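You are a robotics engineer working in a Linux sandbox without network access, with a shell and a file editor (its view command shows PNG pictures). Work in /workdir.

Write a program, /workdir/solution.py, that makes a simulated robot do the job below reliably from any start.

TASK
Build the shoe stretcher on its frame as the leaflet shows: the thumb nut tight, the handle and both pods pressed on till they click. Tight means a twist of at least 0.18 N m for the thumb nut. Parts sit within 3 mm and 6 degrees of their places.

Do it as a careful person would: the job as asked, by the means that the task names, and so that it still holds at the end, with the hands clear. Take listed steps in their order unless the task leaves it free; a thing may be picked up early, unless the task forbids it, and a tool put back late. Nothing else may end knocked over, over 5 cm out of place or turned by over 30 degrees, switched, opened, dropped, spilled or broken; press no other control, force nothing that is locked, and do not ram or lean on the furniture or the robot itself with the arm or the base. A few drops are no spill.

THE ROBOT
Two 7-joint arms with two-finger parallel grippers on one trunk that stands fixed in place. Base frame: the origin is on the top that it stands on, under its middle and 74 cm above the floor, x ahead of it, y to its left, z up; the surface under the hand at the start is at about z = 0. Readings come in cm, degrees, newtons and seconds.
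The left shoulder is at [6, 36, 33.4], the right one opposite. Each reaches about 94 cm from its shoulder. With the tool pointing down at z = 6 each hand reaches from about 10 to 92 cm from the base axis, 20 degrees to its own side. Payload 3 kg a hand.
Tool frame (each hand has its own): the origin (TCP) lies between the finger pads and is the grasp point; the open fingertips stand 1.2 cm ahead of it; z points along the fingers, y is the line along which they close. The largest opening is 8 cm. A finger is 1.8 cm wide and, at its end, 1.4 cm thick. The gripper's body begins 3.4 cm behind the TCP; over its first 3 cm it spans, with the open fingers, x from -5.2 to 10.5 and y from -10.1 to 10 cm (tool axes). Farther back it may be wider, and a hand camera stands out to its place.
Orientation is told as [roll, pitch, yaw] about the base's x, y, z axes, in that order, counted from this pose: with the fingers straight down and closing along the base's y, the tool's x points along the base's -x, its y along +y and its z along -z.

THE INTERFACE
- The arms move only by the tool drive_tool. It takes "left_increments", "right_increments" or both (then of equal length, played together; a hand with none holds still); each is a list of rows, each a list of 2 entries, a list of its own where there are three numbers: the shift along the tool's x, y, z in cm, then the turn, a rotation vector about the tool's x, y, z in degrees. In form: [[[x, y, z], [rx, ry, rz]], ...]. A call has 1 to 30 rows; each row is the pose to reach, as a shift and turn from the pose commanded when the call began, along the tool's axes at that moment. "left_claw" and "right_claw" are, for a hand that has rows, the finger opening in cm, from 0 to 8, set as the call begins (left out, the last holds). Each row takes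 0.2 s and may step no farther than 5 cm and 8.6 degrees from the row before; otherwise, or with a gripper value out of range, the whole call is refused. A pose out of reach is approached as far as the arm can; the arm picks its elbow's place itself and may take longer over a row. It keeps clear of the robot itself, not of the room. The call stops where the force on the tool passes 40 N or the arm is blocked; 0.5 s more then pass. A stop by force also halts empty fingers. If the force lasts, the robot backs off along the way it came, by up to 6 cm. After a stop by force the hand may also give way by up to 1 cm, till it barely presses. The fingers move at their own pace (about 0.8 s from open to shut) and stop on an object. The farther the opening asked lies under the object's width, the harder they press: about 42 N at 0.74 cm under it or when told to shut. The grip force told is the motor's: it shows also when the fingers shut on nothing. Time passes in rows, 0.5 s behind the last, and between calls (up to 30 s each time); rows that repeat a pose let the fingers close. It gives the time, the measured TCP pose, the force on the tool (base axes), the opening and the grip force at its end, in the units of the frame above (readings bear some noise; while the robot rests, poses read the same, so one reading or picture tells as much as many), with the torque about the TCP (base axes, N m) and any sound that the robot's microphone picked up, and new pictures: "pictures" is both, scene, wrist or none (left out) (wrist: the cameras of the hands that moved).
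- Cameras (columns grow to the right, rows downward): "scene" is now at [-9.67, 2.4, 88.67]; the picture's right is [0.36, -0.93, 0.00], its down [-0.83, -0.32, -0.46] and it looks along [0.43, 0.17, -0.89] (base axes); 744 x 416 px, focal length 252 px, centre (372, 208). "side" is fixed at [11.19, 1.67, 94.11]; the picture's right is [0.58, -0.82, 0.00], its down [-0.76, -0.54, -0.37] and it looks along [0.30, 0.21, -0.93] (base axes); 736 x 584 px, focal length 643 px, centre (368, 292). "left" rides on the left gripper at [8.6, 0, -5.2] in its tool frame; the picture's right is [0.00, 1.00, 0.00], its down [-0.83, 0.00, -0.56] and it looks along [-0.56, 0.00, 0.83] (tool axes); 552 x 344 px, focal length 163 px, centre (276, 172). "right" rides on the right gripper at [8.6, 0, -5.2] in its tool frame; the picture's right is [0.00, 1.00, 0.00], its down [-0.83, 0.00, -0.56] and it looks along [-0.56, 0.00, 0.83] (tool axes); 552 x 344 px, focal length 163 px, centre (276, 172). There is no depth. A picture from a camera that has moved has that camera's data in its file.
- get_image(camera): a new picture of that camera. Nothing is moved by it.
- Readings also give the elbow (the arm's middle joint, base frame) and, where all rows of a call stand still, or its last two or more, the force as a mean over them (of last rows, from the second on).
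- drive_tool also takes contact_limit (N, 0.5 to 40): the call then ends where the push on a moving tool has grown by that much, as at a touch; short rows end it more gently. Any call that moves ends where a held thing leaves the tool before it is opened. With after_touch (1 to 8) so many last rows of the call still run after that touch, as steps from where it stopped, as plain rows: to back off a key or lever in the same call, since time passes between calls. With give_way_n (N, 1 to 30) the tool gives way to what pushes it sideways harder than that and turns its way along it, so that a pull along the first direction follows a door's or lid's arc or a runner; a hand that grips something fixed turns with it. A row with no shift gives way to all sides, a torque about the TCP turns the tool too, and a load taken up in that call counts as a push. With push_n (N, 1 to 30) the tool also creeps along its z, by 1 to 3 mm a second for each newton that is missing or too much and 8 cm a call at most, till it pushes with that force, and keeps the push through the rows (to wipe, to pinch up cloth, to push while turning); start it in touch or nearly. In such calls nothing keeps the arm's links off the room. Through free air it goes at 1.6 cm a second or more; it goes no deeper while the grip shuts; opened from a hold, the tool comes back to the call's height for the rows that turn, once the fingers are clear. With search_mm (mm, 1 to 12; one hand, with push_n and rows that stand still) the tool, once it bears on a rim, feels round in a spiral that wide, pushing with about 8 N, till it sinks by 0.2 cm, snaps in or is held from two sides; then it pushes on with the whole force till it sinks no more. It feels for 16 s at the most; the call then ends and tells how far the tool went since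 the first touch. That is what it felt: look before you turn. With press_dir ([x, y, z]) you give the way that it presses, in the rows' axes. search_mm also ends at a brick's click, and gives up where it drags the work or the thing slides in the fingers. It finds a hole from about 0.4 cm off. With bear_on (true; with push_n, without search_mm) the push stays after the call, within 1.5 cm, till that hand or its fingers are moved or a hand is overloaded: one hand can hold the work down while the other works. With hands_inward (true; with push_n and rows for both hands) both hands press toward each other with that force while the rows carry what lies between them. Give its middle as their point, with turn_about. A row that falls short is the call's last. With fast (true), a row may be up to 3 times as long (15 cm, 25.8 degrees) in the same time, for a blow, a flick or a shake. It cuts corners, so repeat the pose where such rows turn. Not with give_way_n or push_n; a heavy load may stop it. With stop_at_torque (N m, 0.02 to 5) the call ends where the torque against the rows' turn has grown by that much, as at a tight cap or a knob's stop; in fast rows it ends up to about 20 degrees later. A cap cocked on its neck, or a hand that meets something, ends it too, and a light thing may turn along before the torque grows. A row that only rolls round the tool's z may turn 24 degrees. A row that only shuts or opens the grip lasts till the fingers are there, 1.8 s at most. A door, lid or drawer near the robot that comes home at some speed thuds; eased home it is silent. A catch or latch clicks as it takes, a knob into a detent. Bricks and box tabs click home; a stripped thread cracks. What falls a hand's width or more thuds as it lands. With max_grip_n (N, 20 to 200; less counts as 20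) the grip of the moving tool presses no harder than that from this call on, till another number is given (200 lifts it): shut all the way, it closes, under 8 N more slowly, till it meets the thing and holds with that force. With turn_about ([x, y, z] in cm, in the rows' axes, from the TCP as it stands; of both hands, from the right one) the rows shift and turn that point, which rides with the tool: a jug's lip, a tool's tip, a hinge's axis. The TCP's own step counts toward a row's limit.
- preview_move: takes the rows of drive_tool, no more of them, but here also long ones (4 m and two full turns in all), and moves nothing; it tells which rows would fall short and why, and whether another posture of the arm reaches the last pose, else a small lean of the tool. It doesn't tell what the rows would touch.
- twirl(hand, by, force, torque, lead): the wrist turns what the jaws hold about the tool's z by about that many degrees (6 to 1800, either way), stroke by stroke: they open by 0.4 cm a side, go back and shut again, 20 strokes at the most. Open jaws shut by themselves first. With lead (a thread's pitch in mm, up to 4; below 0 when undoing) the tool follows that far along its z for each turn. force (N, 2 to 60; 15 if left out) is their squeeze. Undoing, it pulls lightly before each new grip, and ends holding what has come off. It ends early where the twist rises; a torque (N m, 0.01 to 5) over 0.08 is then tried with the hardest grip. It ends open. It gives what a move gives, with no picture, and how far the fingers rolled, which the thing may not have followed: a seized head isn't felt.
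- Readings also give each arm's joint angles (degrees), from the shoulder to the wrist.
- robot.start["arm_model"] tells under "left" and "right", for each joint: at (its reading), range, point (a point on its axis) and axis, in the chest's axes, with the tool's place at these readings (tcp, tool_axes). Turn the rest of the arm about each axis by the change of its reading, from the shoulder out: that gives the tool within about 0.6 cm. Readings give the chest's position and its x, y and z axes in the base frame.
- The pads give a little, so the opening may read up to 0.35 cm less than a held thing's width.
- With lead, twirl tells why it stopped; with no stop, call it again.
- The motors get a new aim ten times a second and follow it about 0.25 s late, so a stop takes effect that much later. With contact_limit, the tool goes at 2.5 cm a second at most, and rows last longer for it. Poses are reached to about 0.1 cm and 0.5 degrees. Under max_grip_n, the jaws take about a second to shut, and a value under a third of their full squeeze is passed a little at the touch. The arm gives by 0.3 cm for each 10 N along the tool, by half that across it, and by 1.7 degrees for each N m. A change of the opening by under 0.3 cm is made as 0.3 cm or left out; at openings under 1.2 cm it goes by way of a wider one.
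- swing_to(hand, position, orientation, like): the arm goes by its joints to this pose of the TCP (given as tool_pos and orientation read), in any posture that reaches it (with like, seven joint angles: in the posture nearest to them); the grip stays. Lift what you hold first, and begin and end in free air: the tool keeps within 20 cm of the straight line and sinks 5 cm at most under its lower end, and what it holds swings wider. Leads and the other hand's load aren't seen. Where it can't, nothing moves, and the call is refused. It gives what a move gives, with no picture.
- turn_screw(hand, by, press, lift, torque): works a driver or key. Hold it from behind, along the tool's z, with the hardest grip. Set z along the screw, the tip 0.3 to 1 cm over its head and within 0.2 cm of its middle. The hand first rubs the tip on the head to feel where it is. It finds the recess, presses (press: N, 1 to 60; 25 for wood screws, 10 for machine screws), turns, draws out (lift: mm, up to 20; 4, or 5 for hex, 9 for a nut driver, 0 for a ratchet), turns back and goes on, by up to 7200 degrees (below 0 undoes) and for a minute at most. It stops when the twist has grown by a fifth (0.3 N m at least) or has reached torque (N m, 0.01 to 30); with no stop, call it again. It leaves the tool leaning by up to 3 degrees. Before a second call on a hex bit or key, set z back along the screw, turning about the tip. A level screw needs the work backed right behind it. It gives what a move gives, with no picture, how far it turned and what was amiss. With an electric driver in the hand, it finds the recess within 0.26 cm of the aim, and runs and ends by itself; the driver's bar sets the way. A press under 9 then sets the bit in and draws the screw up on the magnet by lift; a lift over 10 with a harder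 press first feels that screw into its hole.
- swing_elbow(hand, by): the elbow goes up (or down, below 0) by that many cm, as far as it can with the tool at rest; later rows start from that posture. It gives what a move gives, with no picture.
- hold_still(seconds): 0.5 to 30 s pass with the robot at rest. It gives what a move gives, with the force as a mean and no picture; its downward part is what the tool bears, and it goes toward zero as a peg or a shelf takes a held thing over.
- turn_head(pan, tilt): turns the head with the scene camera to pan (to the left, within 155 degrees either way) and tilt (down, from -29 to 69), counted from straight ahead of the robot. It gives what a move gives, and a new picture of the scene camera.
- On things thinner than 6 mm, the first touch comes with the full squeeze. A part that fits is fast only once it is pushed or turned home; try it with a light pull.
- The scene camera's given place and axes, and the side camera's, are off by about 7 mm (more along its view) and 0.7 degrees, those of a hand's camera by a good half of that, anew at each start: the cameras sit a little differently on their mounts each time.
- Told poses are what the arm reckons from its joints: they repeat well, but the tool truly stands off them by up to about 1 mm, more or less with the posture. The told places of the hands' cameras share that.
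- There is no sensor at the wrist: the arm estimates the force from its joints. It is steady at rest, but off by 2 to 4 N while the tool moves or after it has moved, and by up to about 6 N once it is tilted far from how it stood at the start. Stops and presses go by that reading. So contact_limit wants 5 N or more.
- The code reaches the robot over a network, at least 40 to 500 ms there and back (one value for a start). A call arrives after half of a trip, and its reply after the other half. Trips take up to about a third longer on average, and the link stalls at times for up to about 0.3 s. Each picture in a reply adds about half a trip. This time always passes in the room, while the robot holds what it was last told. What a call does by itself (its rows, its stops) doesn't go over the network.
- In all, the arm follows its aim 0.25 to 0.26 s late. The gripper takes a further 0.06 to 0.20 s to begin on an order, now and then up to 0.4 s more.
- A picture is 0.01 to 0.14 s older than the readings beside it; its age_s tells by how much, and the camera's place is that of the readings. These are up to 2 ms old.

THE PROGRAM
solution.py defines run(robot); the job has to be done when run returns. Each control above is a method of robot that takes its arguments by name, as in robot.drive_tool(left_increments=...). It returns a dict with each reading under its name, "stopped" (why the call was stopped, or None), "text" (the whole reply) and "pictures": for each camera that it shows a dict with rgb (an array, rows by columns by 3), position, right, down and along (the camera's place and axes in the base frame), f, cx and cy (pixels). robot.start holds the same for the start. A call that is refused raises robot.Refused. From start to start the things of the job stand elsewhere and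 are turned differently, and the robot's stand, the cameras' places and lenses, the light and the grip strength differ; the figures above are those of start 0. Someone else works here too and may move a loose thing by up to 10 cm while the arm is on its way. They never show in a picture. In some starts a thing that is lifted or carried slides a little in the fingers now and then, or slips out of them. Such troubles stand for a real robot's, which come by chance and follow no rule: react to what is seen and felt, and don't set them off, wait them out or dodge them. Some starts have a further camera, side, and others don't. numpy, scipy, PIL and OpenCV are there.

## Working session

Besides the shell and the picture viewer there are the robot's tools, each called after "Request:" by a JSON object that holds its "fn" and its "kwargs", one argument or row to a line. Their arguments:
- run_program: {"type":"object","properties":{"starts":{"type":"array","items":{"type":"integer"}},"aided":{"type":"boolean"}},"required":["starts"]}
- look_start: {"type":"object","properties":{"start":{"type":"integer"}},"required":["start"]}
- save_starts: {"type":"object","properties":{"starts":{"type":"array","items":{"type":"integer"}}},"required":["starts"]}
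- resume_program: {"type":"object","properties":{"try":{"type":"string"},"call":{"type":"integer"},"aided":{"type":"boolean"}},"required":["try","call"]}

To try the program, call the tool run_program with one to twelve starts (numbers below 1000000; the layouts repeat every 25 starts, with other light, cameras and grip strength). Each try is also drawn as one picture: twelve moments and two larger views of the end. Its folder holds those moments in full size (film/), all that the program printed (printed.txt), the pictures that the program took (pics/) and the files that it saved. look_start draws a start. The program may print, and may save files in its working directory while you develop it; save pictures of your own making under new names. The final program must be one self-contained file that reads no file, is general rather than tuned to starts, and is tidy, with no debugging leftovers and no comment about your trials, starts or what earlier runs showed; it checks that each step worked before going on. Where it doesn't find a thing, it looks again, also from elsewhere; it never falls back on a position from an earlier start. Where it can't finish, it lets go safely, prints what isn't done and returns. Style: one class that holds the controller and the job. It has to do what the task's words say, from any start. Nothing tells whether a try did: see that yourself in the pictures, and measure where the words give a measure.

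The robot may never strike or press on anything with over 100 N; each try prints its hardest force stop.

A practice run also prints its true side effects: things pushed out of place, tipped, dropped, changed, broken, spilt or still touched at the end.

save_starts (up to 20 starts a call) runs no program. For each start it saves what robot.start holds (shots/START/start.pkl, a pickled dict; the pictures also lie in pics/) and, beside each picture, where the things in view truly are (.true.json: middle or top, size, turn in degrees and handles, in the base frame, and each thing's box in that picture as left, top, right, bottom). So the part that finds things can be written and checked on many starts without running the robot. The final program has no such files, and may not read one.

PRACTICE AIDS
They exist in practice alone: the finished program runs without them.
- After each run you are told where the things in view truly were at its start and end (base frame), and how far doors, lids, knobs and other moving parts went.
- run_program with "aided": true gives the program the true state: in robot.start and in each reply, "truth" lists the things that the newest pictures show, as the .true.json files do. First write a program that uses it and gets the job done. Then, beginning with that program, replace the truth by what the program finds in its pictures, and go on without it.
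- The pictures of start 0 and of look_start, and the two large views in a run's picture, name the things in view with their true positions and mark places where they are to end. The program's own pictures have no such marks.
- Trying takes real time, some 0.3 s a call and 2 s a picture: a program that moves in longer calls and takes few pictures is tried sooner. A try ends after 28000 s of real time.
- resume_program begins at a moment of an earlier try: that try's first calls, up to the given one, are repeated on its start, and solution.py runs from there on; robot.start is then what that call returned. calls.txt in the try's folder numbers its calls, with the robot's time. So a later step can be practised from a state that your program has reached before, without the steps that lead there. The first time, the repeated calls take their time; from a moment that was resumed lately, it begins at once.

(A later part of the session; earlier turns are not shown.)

```bash
cd /workdir; ls; cat mk.sh; wc -l src/*.py; diff -r /tmp/src_ctx13a src
```

```text
__pycache__
dev
mk.sh
pics
runs
shots
solution.py
src
start0
t_truth.py
#!/bin/bash
# mk.sh [dev [extra]] : builds solution.py
cd /workdir; cat src/[a-y]_*.py > solution.py
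[ -n "$1" ] && cat dev/tail.py $2 >> solution.py
python -m py_compile solution.py && wc -l solution.py
   102 src/a_math.py
   172 src/b_shapes.py
    73 src/c_arm.py
   323 src/d_vision.py
   116 src/e_parts.py
   470 src/f_plan.py
   182 src/g_see.py
   604 src/h_job.py
  2042 total
diff -r /tmp/src_ctx13a/e_parts.py src/e_parts.py
83c83
<     "nut": part(pose((4.12, 0, 6.8), pitch=90), (0.7, 0, 0), 0.8, 0.2, (-0.7, 0, 0),
---
>     "nut": part(pose((4.12, 0, 6.8), pitch=90), (0.7, 0, 0), 0.83, 0.23, (-0.7, 0, 0),
diff -r /tmp/src_ctx13a/g_see.py src/g_see.py
164c164,167
<     """The support and the pose of a held part that may have slid or tipped since it was at T. A rod's slide doesn't show."""
---
>     """The support and the pose of a held part that may have slid or tipped since it was at T.
> 
>     A rod's slide doesn't show. Nor does the nut's distance, so it is taken to slide only along the fingers.
>     """
170c173
<     return best_fit(name, starts, view, world, (0.08, 0.05, 0.02 + max(slides) / 4, 1.5, 4, 1.5), view.tool)
---
>     return best_fit(name, starts, view, world, (0.015 if name == "nut" else 0.08, 0.05, 0.02 + max(slides) / 4, 1.5, 4, 1.5), view.tool)
diff -r /tmp/src_ctx13a/h_job.py src/h_job.py
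393c393
<     def insert(self, name, move):
---
>     def insert(self, name):
396,397d395
<         before = shifted(move.put, -way * (item.gate + GATE_GAP + RUN_UP - item.drop))
<         self.travel(before, through(before, move.put))
414c412
<             if left > item.drop + 0.15 and name not in ("nut", *SOCKETS):
---
>             if left > item.drop + 0.15 and name not in SOCKETS:
416a415,429
>     def start_nut(self):
>         """Sets the held nut on its stud. Where it lands on the stud's tip, it feels round till it sinks to the thread."""
>         item = PARTS["nut"]
>         for probe in PROBES[1:]:
>             self.aim("nut", -UP, np.r_[probe, 0])
>             self.ease(raised(self.tool, -GATE_GAP - 2 * item.entry), 7, 0.15)
>             if self.measure()[0][2, 3] < item.seat[2, 3] + item.gate - item.entry / 2:
>                 return
>             on_tip = self.tool[2, 3]
>             self.push(-UP, 12, search_mm=3)
>             if abs(on_tip - self.tool[2, 3] - item.entry) < item.entry / 2:
>                 return
>             self.move(raised(self.tool, GATE_GAP + RUN_UP))
>         raise RuntimeError("the nut would not go on")
> 
459,461c472,474
<         self.insert(name, move)
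<         if name == "handle" and name not in self.fast:
<             self.push(way_of(name, self.world))
---
>         item, way = PARTS[name], way_of(name, self.world)
>         before = shifted(move.put, -way * (item.gate + GATE_GAP + RUN_UP - item.drop))
>         self.travel(before, through(before, move.put))
462a476
>             self.start_nut()
465a480
>             self.insert(name)
468a484,486
>             self.insert(name)
>             if name == "handle" and name not in self.fast:
>                 self.push(way)
```

```bash
cd /workdir; cat src/h_job.py
```

```text
# ---------------------------------------------------------------- the robot at work

SURVEY = ((-16, -2, 19, 0), (2, -2, 14, 0), (24, -2, 19, 0), (29, -1, 19, -90), (3, -1, 14, -90), (-15, -1, 19, -90),
          (-14, -4, 19, -179), (0, 1, 14, -179), (22, -1, 19, -179))
SWEEP = ((0.2, 0.2), (0.2, 0.5), (0.2, 0.8), (0.5, 0.8), (0.8, 0.8), (0.75, 0.5), (0.8, 0.2), (0.5, 0.2))
PROBES = ((0, 0), (0, 0), (0.17, 0), (-0.17, 0), (0, 0.17), (0, -0.17))
SEATED = 0.22
SHOWN = 0.37
TIGHT = 0.18
TWIST = 0.3


class Fitter:
    """Drives the arms through the job, one at a time. A step that goes wrong raises RuntimeError and is tried afresh."""

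    def __init__(self, robot):
        self.robot, self.state = robot, robot.start
        self.troubles = (RuntimeError, ValueError, robot.Refused)
        self.arms = [arm_of(robot.start, hand) for hand in ("left", "right")]
        self.world = {}
        self.lost, self.stuck, self.fast = set(PARTS), set(), set()
        self.leads = {}
        self.mounted = []
        self.task, self.held = None, None
        self.misses, self.doubts = Counter(), Counter()
        self.rng = np.random.default_rng(0)

    # ------------------------------------------------------------ moving

    def reading(self, key):
        return self.state[f"{self.arm.hand}_{key}"]

    @property
    def tool(self):
        return tool_pose(self.reading("tool_pos"), *self.reading("orientation"))

    @property
    def joints(self):
        return np.array([self.reading("joint angles")], float)

    @property
    def opening(self):
        return self.reading("opening")

    @property
    def load(self):
        return carry(self.held.pose, SHAPES[self.held.name].hull) if self.held else NO_LOAD

    def ground(self):
        return terrain(self.world, [self.held.name] if self.held else [])

    def listen(self, reply):
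        """A click tells that the part being worked on has gone home."""
        if self.task in CLICKING and any(word in str(reply.get("heard")) for word in ("snap", "click")):
            self.fast.add(self.task)

    def note(self, state):
        """Takes in the reply to a move and notices a part that has slipped."""
        self.state = state
        self.listen(state)
        if self.held and (self.opening < 0.3 or "left the tool" in (state["stopped"] or "")):
            name = self.held.name
            self.world[name], self.held = self.tool @ self.held.pose, None
            self.lost.add(name)
            raise RuntimeError(f"the {name} slipped out of the fingers")

    def drive(self, path, opening=None, **options):
        """Plays poses as rows and tells whether all of them were played."""
        if opening is not None:
            options[f"{self.arm.hand}_claw"] = float(np.clip(opening, 0, 8))
        for first in range(0, len(path), 20):
            rows = [step_of(inv(self.tool) @ T).reshape(2, 3).tolist() for T in path[first:first + 20]]
            self.note(self.robot.drive_tool(**{f"{self.arm.hand}_increments": rows}, **options))
            if self.state["stopped"] or any("out of reach" in key for key in self.state):
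                return False
        return True

    def move(self, *goals, **options):
        """Goes through free air and tells whether the arm got there."""
        arrived = self.drive(through(self.tool, *goals), **options)
        if "passed its limit" in (self.state["stopped"] or ""):
            raise RuntimeError("the hand ran into something")
        return arrived

    def ease(self, goal, force=8, step=0.35):
        """Moves gently, creeping over the last of the way, and stops at a touch."""
        path = [self.tool, *line(self.tool, goal, step, 2)]
        return self.drive(path[1:-2] + line(path[-3:][0], goal, 0.12, 2), contact_limit=force)

    def set_fingers(self, opening):
        self.drive([self.tool], opening)

    def travel(self, goal, ahead=(), opening=None, hint=np.zeros((0, 7))):
        """Goes to a pose clear of everything, in a posture from which the poses ahead can be followed."""
        ground = self.ground()
        for _ in range(3):
            now = leeway(self.arm, ground, self.joints)[0]
            for way in ways(ground, self.tool, goal, max(self.opening, opening or 0), self.load):
                least, joints = follow(self.arm, ground, self.joints, through(self.tool, *way, goal))
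                if least[0] > min(0, now - 0.2) and follow(self.arm, ground, joints, ahead)[0] > 0:
                    if way[0][2, 3] > self.tool[2, 3] + 0.3:
                        self.move(way[0])
                    if self.move(*way[1:], goal, opening=opening):
                        return
                    break
            if not self.swing(ground, *arrivals(self.arm, ground, goal, ahead, hint)):
                break
            if self.move(*way_out(self.arm, ground, goal, self.load)[::-1], goal, opening=opening):
                return
        raise RuntimeError("no way to a pose was found")

    def swing(self, ground, ends, leeways):
        """Swings the arm, high over the table, into one of some postures; tells whether it got there."""
        for tried in range(min(len(ends) + 1, 4) if len(ends) else 0):
            self.drive(way_out(self.arm, ground, self.tool, self.load))
            for stops in islice(swings(self.arm, ground, self.joints[0], ends, leeways), tried, tried + 1):
                with suppress(self.robot.Refused):
                    for joints, tool in zip(stops, forward(self.arm, stops)[0]):
                        angles = Rotation.from_matrix((tool @ DOWN)[:3, :3]).as_euler("xyz", degrees=True)
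                        self.note(self.robot.swing_to(hand=self.arm.hand, position=tool[:3, 3].tolist(),
                                                      orientation=angles.tolist(), like=joints.tolist()))
                    return True
        return False

    def park(self):
        parked = np.array([PARKED[self.arm.hand]], float)
        if not self.swing(self.ground(), parked, np.zeros(1)):
            self.travel(forward(self.arm, parked)[0][0])

    def use(self, arm):
        if arm is not self.arm:
            self.park()
            self.arm = arm

    def visit(self, goals, onward, opening):
        """Takes an arm to one of some poses, from which it can go on by a shift; gives that pose."""
        ground = self.ground()
        for arm in sorted(self.arms, key=lambda arm: arm is not self.arm):
            costs = cramp(arm, ground, goals, opening, opening) + turns_between(self.tool[None], goals)[0] / 45 + goals[:, 2, 3] / 2
            for goal in goals[np.argsort(costs)[:min(np.isfinite(costs).sum(), 5)]]:
                ahead = through(goal, shifted(goal, onward))
                if len(arrivals(arm, ground, goal, ahead, self.joints)[0]):
                    with suppress(RuntimeError):
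                        self.use(arm)
                        self.travel(goal, ahead, opening)
                        return goal
        raise RuntimeError("no arm gets to a place")

    # ------------------------------------------------------------ looking

    def look(self):
        reply = self.robot.get_image(camera=self.arm.hand)
        self.listen(reply)
        return make_view(reply["pictures"][self.arm.hand], self.tool, self.opening, self.arm.mount)

    def peek(self, place, yaws):
        """A list with a picture of a place, taken with one of some headings of the hand; empty if no arm gets there."""
        with suppress(RuntimeError):
            self.visit(lookouts(self.ground(), place, yaws), 0 * UP, 8)
            return [self.look()]
        return []

    def place(self, name, T):
        """Notes where a thing is. If it lies on its holder, that and the other part on it have come along."""
        before, self.world[name] = self.world.get(name, T), T
        self.lost.discard(name)
        if on_holder(name, self.world):
            holder, choices = HOLDERS[name][0], holders_under(name, T)
            old = self.world.get(holder, choices[0])
            self.world[holder] = min(choices, key=lambda H: apart(H, old)[1])
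            for other in mates(name, self.world) if apart(before, T)[0] > 0.8 else ():
                self.world[other] = self.world[holder] @ inv(old) @ self.world[other]

    def search(self, name, views, area, hints=(), tries=(0,), leniency=0):
        """Looks for a thing in an area of the pictures, once for each looseness. A doubtful match is kept as a lead."""
        others, fits = {other: T for other, T in self.world.items() if other not in self.lost}, []
        hints = [*hints] + [H @ pose((HOLDERS[name][1], 0, 0)) @ PARTS[name].stances[0]
                            for other in mates(name, others) for H in holders_under(other, others[other])]
        for loose in tries:
            fits.append(best_in(name, stance_groups(name, name in self.world, loose), views, area, others, loose, self.rng, hints))
            if fits[-1][0] > FOUND:
                break
        score, self.leads[name] = max(fits, key=lambda fit: fit[0])
        if score > FOUND - leniency:
            self.place(name, self.leads.pop(name))
        return name not in self.leads

    def bench(self):
        return self.world["frame"][:2, 3] + ((-30, -27), (29, 38))

    def survey(self):
        """Finds the frame, sets the cameras right by it and finds the parts round it."""
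        left, right = self.arms
        self.arm = right
        self.move(at_height(self.tool, 36), forward(right, np.array([PARKED["right"]]))[0][0])
        self.arm = left
        for (x, leniency), y in product(((36, 0), (42, 0.1), (31, 0.2)), (22, 45, 0)):
            self.move(tool_pose((x, y, 32)))
            if self.search("frame", [self.look()], ((15, y - 42), (55, y + 42)), leniency=leniency):
                break
        else:
            raise RuntimeError("the frame was not found")
        views = []
        for dy, dx, z, yaw in SURVEY:
            x, y = self.world["frame"][:2, 3] + (dx, dy)
            self.move(tool_pose((x, y, z), yaw=max(yaw, np.degrees(np.arctan2(y - 36, x - 6)) - 200)))
            views.append(self.look())
        _, self.world["frame"], left.mount = calibrate(self.world["frame"], views, left.mount, self.rng)
        views += self.calibrate_right()
        for name in ("spindle", "wheel", "handle", "yoke", *HALVES, "heel", "nut", *SOCKETS):
            self.search(name, views, self.bench(), tries=(0, 0, 0))

    def calibrate_right(self):
        """Sets the right hand's camera right and gives its pictures. That arm stays unused if it can't see the frame well."""
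        frame, right, views = self.world["frame"], self.arms.pop(), []
        if norm(frame[:2, 3] - right.base) < 75:
            self.use(right)
            for yaw in (-90, 0, 90, 170):
                with suppress(RuntimeError):
                    self.travel(tool_pose((*frame[:2, 3] - (0, 3), 15), yaw=yaw))
                    views.append(self.look())
        if len(views) > 2:
            fit, _, right.mount = calibrate(frame, views, right.mount, self.rng)
            if fit > 0.55:
                self.arms.append(right)
                return views
        self.use(self.arms[0])
        return []

    def find(self, name):
        """Looks for a part from several sides of the place where it seemed to be, and then all over the bench."""
        views, lead = [], self.leads.pop(name, self.world.get(name))
        centre, hints = carry(lead, SHAPES[name].centre), [lead]
        seat = nearest_seat(name, lead, self.world["frame"])
        for yaw in heading(self.tool @ DOWN) + np.array([0, -90, 90, 180]):
            for view in self.peek(centre, yaw + np.array([0, -30, 30])):
                views.append(view)
                if norm((seat[:3, 3] - centre)[:2]) < 8:
                    hints.append(seated_seen(name, seat, self.world, view)[1])
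                if len(views) > 1 and self.search(name, views, (centre - 13, centre + 13), hints, [int(len(views) > 2)]):
                    return
        low, high = self.bench()
        for shares in SWEEP:
            views += self.peek(np.r_[low + (high - low) * self.rng.normal(shares, 0.04), 0], np.arange(0, 360, 45))
        hints.append(self.leads.get(name, lead))
        if not self.search(name, views, self.bench(), hints, (0, 0, 0, 1, 1), 0.08 * min(self.doubts[name], 4)):
            self.doubts[name] += 1
            raise RuntimeError(f"the {name} was not found")

    def measure(self):
        """The pose of the held part and that of its seat, both from one picture."""
        held, view = self.held, self.look()
        held.support, self.world[held.name] = held_seen(held.name, self.tool @ held.pose, self.world, view)
        held.pose = inv(self.tool) @ self.world[held.name]
        frame = assembly_seen(self.world, self.mounted, view)
        return self.world[held.name], nearest_seat(held.name, self.world[held.name], frame)

    def track(self, view):
        """The frame's pose in a picture. It has play in its tray, so its place and that of all on it are kept up."""
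        frame = assembly_seen(self.world, self.mounted, view)
        level = at_height(pose(frame[:3, 3], yaw=heading(frame)), 0)
        motion = self.world["frame"] @ nudge(step_of(inv(self.world["frame"]) @ level) / 2) @ inv(self.world["frame"])
        self.world.update({other: motion @ self.world[other] for other in ("frame", *self.mounted)})
        return frame

    def check(self, name):
        """How far a part that was let go still is from its seat. The spindle's height shows only from the side."""
        sideways = heading(self.world["frame"]) + np.array([60, 90, 120, -60, -90, -120])
        views = self.peek(carry(self.world[name], PARTS[name].press), sideways) if name == "spindle" else []
        view = views[0] if views else self.look()
        seat = nearest_seat(name, self.world[name], self.track(view))
        score, T = seated_seen(name, seat, self.world, view)
        if score < SHOWN:
            self.lost.add(name)
            raise RuntimeError(f"the {name} does not show on its seat")
        self.world[name] = T
        return lag(name, T, seat, way_of(name, self.world))

    # ------------------------------------------------------------ taking and putting down

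    def approach(self, name, move):
        """Hovers over a part and gives the tool pose that meets it, or None if it no longer lies as the move has it.

        Each such doubt makes the next look less strict, so that views that disagree don't hold up the job.
        """
        hover = backed(move.take)
        self.use(move.arm)
        self.travel(hover, through(hover, move.take) + move.path, move.grip.opening, move.postures)
        seen = still_there(name, self.world, self.look(), 0.15 + 0.08 * self.doubts[name], self.rng)
        if seen is None:
            self.doubts[name] += 1
            self.lost.add(name)
            return None
        self.world[name] = min(seen @ PARTS[name].alike, key=lambda T: apart(T @ move.grip.tool, move.take)[1])
        take = self.world[name] @ move.grip.tool
        shift, turn = apart(take, move.take)
        if shift > 0.6 or turn > 12 + 6 * min(self.doubts[name], 3):
            self.doubts[name] += turn > 12
            return None
        self.move(backed(take, 3))
        return take

    def shove(self, name, move, start):
        slide = move.put[:3, 3] - move.take[:3, 3]
        self.lost.add(name)
        clear = self.ease(start)
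        if clear:
            self.ease(shifted(start, slide), 12)
            self.world[name] = move.end
            self.move(shifted(self.tool, -0.4 * unit(slide)))
        self.back_out()
        if not clear:
            raise RuntimeError(f"the fingers did not get behind the {name}")
        self.lost.update(move.near)
        for other in move.near:
            self.find(other)

    def pick(self, name, grip, take):
        """Takes hold of a part; one that is stuck on the frame is drawn off."""
        if self.ease(take, 10) or apart(self.tool, take)[0] < 0.35:
            self.set_fingers(0)
        if not max(grip.width - 0.7, 0.3) < self.opening < grip.width + grip.play:
            self.set_fingers(grip.opening)
            self.back_out()
            raise RuntimeError(f"the {name} did not come between the fingers")
        _, T = best_fit(name, [take @ grip.holds], self.look(), self.world, (0.15, 0.15, 0.04, 1.5, 1.5, 4), None)
        self.held = Record(name=name, grip=grip, origin=take @ grip.holds, pose=inv(self.tool) @ T)
        if name in self.stuck:
            self.stuck.remove(name)
            self.ease(shifted(self.tool, -way_of(name, self.world) * (PARTS[name].gate + GATE_GAP)), 15)

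    def let_go(self, gap):
        name = self.held.name
        self.world[name], self.held = self.tool @ self.held.pose, None
        self.set_fingers(self.opening + gap)

    def back_out(self):
        self.drive(line(self.tool, backed(self.tool), 1.2, 2))

    def put_down(self, end):
        name = self.held.name
        self.travel(raised(end @ inv(self.held.pose), 2), [end @ inv(self.held.pose)])
        self.measure()
        put = end @ inv(self.held.pose)
        self.move(raised(put, 1))
        self.ease(raised(put, -0.05))
        self.let_go(1.2)
        self.back_out()
        self.world[name] = end

    def put_back(self):
        """Puts the held part down where it was taken or, failing that, on whatever lies under it."""
        with suppress(*self.troubles):
            self.put_down(self.held.origin)
        if self.held:
            self.ease(raised(self.tool, -carry(self.tool, self.load)[:, 2].min()))
            self.let_go(1.2)
            self.back_out()

    # ------------------------------------------------------------ mounting

    def aim(self, name, way, aside):
        """Brings the held part in line with its seat, just before it meets anything; gives its lag.

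        Tiny moves stick, so each correction comes with a run-up.
        """
        item = PARTS[name]
        for remaining in range(4, -1, -1):
            T, seat = self.measure()
            if apart(self.held.pose, self.held.grip.holds)[1] > 20 or self.held.support < SHOWN:
                raise RuntimeError(f"the {name} has turned in the fingers")
            goal = shifted(seat, aside - way * (item.gate + GATE_GAP))
            miss = carry(goal, item.lead) - carry(T, item.lead)
            straight = apart(T, goal)[1] < item.lax
            if not remaining or (straight and norm(np.cross(miss, way)) < 0.07 and abs(miss @ way) < 0.3):
                return lag(name, T, seat, way)
            tool = shifted(self.tool, miss) if straight else goal @ inv(self.held.pose)
            self.move(shifted(tool, -way * RUN_UP), tool)

    def advance(self, name, way, distance, force, step):
        """Moves the held part along its way till it touches; gives its lag."""
        self.ease(shifted(self.tool, way * distance), force, step)
        return lag(name, *self.measure(), way)

    def feel(self, name, way, force, reach):
        """Feels round with the held part till it sinks in; gives its lag."""
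        self.push(way, force, search_mm=reach)
        return lag(name, *self.measure(), way)

    def insert(self, name):
        """Brings the held part onto its pins or into its hole, and on as far as it goes under a light push."""
        item, way = PARTS[name], way_of(name, self.world)
        inside = item.gate - item.entry
        for _ in range(4):
            probe = np.insert(PROBES[self.misses[name] % len(PROBES)], np.abs(item.way).argmax(), 0)
            left = self.aim(name, way, self.world["frame"][:3, :3] @ probe)
            left = self.feel(name, way, 18, 3) if name == "handle" else self.advance(name, way, left - inside, 7, 0.15)
            if inside + 0.25 < left and name in ("heel", "yoke", *SOCKETS):
                left = self.feel(name, way, 10, 4)
            elif inside + 0.25 < left < item.gate - 0.12:
                left = self.advance(name, way, left - inside, 13, 0.15)
            if left < inside + 0.25 or name in self.fast:
                break
            self.misses[name] += 1
            self.move(shifted(self.tool, -way * (item.gate + GATE_GAP + RUN_UP - left)))
        else:
            raise RuntimeError(f"the {name} would not go on")
        for force in (9, 14):
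            if left > item.drop + 0.15 and name not in SOCKETS:
                left = self.advance(name, way, left - item.drop, force, 0.3)

    def start_nut(self):
        """Sets the held nut on its stud. Where it lands on the stud's tip, it feels round till it sinks to the thread."""
        item = PARTS["nut"]
        for probe in PROBES[1:]:
            self.aim("nut", -UP, np.r_[probe, 0])
            self.ease(raised(self.tool, -GATE_GAP - 2 * item.entry), 7, 0.15)
            if self.measure()[0][2, 3] < item.seat[2, 3] + item.gate - item.entry / 2:
                return
            on_tip = self.tool[2, 3]
            self.push(-UP, 12, search_mm=3)
            if abs(on_tip - self.tool[2, 3] - item.entry) < item.entry / 2:
                return
            self.move(raised(self.tool, GATE_GAP + RUN_UP))
        raise RuntimeError("the nut would not go on")

    def shake_down(self, name):
        """Swings a toe half to and fro between the open fingers till it finds its short pin."""
        middle = self.tool
        for reach in (0.5, 0.9):
            if self.check(name) > 0.5:
                for side in (1, -1, 0):
                    self.ease(middle @ pose((0, side * reach, 0)), 7, 0.15)

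    def push(self, way, force=30, **options):
        self.drive([self.tool] * 15, push_n=force, press_dir=(way @ self.tool[:3, :3]).tolist(), **options)

    def press(self, name):
        """Presses a part home with the shut fingers."""
        way, seat = way_of(name, self.world), seat_of(name, self.world)
        point = carry(seat, PARTS[name].press) - way * lag(name, self.world[name], seat, way)
        level = abs(way[2]) < 0.5
        touch = point + (0.6 * UP - 0.95 * way if level else 1.2 * UP)
        start = self.visit(np.array([tool_pose(touch - 2 * way, yaw=heading(self.world["frame"]) + yaw)
                                     for yaw in range(0, 360, 180 if level else 30)]), 2.5 * way, 0)
        self.ease(shifted(start, 2.1 * way))
        if name in CLICKING:
            self.push(way)
        else:
            self.ease(shifted(self.tool, way * PARTS[name].gate), 15, 0.15)
        self.move(start, raised(start, 2))

    def tighten(self):
        """Turns the nut, which is between the fingers, down its stud. The twist counts only with the fingers clear of the pins."""
        seat = seat_of("nut", self.world)[:3, 3]
        for height in (1.4, 1.2, *[1.05] * 6):
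            self.note(self.robot.twirl(hand=self.arm.hand, by=720, force=20, torque=TWIST, lead=1.0))
            why = self.state["stopped"] or ""
            twist = TWIST if "torque asked" in why else max(map(float, re.findall(r"([\d.]+) N m", why)), default=0)
            if twist > 1.2 * TIGHT and self.tool[2, 3] > seat[2] + 0.75:
                self.fast.add("nut")
            if "nut" in self.fast or self.opening < 1:
                break
            self.set_fingers(3.7)
            self.move(tool_pose(seat + height * UP, yaw=heading(self.tool @ DOWN)))

    def mount(self, name, move):
        """Mounts the held part and lets go of it."""
        item, way = PARTS[name], way_of(name, self.world)
        before = shifted(move.put, -way * (item.gate + GATE_GAP + RUN_UP - item.drop))
        self.travel(before, through(before, move.put))
        if name == "nut":
            self.start_nut()
            self.world[name], self.held = self.tool @ self.held.pose, None
            self.tighten()
        elif name in HALVES:
            self.insert(name)
            self.let_go(0.5)
            self.shake_down(name)
        else:
            self.insert(name)
            if name == "handle" and name not in self.fast:
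                self.push(way)
            self.let_go(0.7)
        self.back_out()

    def home(self, name):
        """Whether a part is home: a click tells that, else the picture does, and the nut has to be tight as well."""
        if name in CLICKING and name in self.fast:
            self.track(self.look())
            return True
        return self.check(name) < SEATED and (name in self.fast or name not in ("nut", *CLICKING))

    def finish(self, name):
        """Presses or turns a part that is on its way till it is home."""
        for remaining in range(3, -1, -1):
            if self.home(name):
                self.world[name] = nearest_seat(name, self.world[name], self.world["frame"])
                self.mounted.append(name)
                return
            if remaining and name == "nut":
                grip = PARTS[name].grips[0]
                goal = self.visit(backed(self.world[name] @ PARTS[name].alike @ grip.tool, 4.9), -4.5 * UP, grip.opening)
                self.fast.discard(name)
                self.ease(backed(goal, -4.5))
                self.tighten()
                self.back_out()
            elif remaining:
                self.press(name)
        self.lost.add(name)
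        if name != "nut":
            self.stuck.add(name)
        raise RuntimeError(f"the {name} would not go home")

    # ------------------------------------------------------------ the job

    def carry_out(self, name, move):
        """Shoves a part, or takes it and mounts it or puts it down elsewhere. If that fails, it goes back where it was."""
        try:
            take = self.approach(name, move)
            if take is None:
                print(f"The {name} does not lie where it seemed to.")
            elif move.kind == "shove":
                self.shove(name, move, take)
            elif move.kind == "mount":
                self.pick(name, move.grip, take)
                self.mount(name, move)
            else:
                self.pick(name, move.grip, take)
                self.put_down(move.end)
                if move.kind == "right":
                    self.lost.add(name)
            return take is not None
        except self.troubles:
            self.lost.add(name)
            move.arm.mishaps.append(move.take)
            if self.held:
                move.arm.mishaps.append(move.put)
                self.put_back()
            raise

    def bring_on(self, name):
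        self.task = name
        if name in self.lost:
            self.find(name)
        if not engaged(name, self.world):
            self.stuck.discard(name)
            self.fast.discard(name)
        if name in self.stuck or not engaged(name, self.world):
            move = next_move(self.arms, name, self.world, name in self.stuck)
            if not move:
                self.lost.add(name)
                self.stuck.discard(name)
                raise RuntimeError(f"there is no way to take the {name}")
            if not self.carry_out(name, move) or move.kind != "mount":
                return
        self.finish(name)

    def prepare(self, name):
        """Makes sure of a part's place, and takes a small part out of a place that the assembly would wall in."""
        for _ in range(4):
            try:
                if name in self.lost:
                    self.find(name)
                move = name in ("heel", "nut", *SOCKETS) and early_move(self.arms, name, self.world)
                if not move or (self.carry_out(name, move) and move.kind == "stage"):
                    return
            except self.troubles as trouble:
                print(f"Trying again: {trouble}.")

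    def work(self):
        self.survey()
        for name in sorted(ORDER, key=lambda name: name not in self.lost):
            self.prepare(name)
        for name in ORDER:
            for _ in range(16):
                try:
                    self.bring_on(name)
                except self.troubles as trouble:
                    print(f"Trying again: {trouble}.")
                if name in self.mounted:
                    break
            else:
                raise RuntimeError(f"the {name} could not be mounted")

    def run(self):
        try:
            self.work()
        except self.troubles as trouble:
            print(f"Stopped: {trouble}.")
        with suppress(*self.troubles):
            if self.held:
                self.put_back()
            if "frame" in self.world:
                self.drive(way_out(self.arm, self.ground(), self.tool))
        missing = [name for name in ORDER if name not in self.mounted]
        print(f"Not done: {', '.join(missing)}." if missing else "The shoe stretcher is built.")


def run(robot):
    Fitter(robot).run()
```

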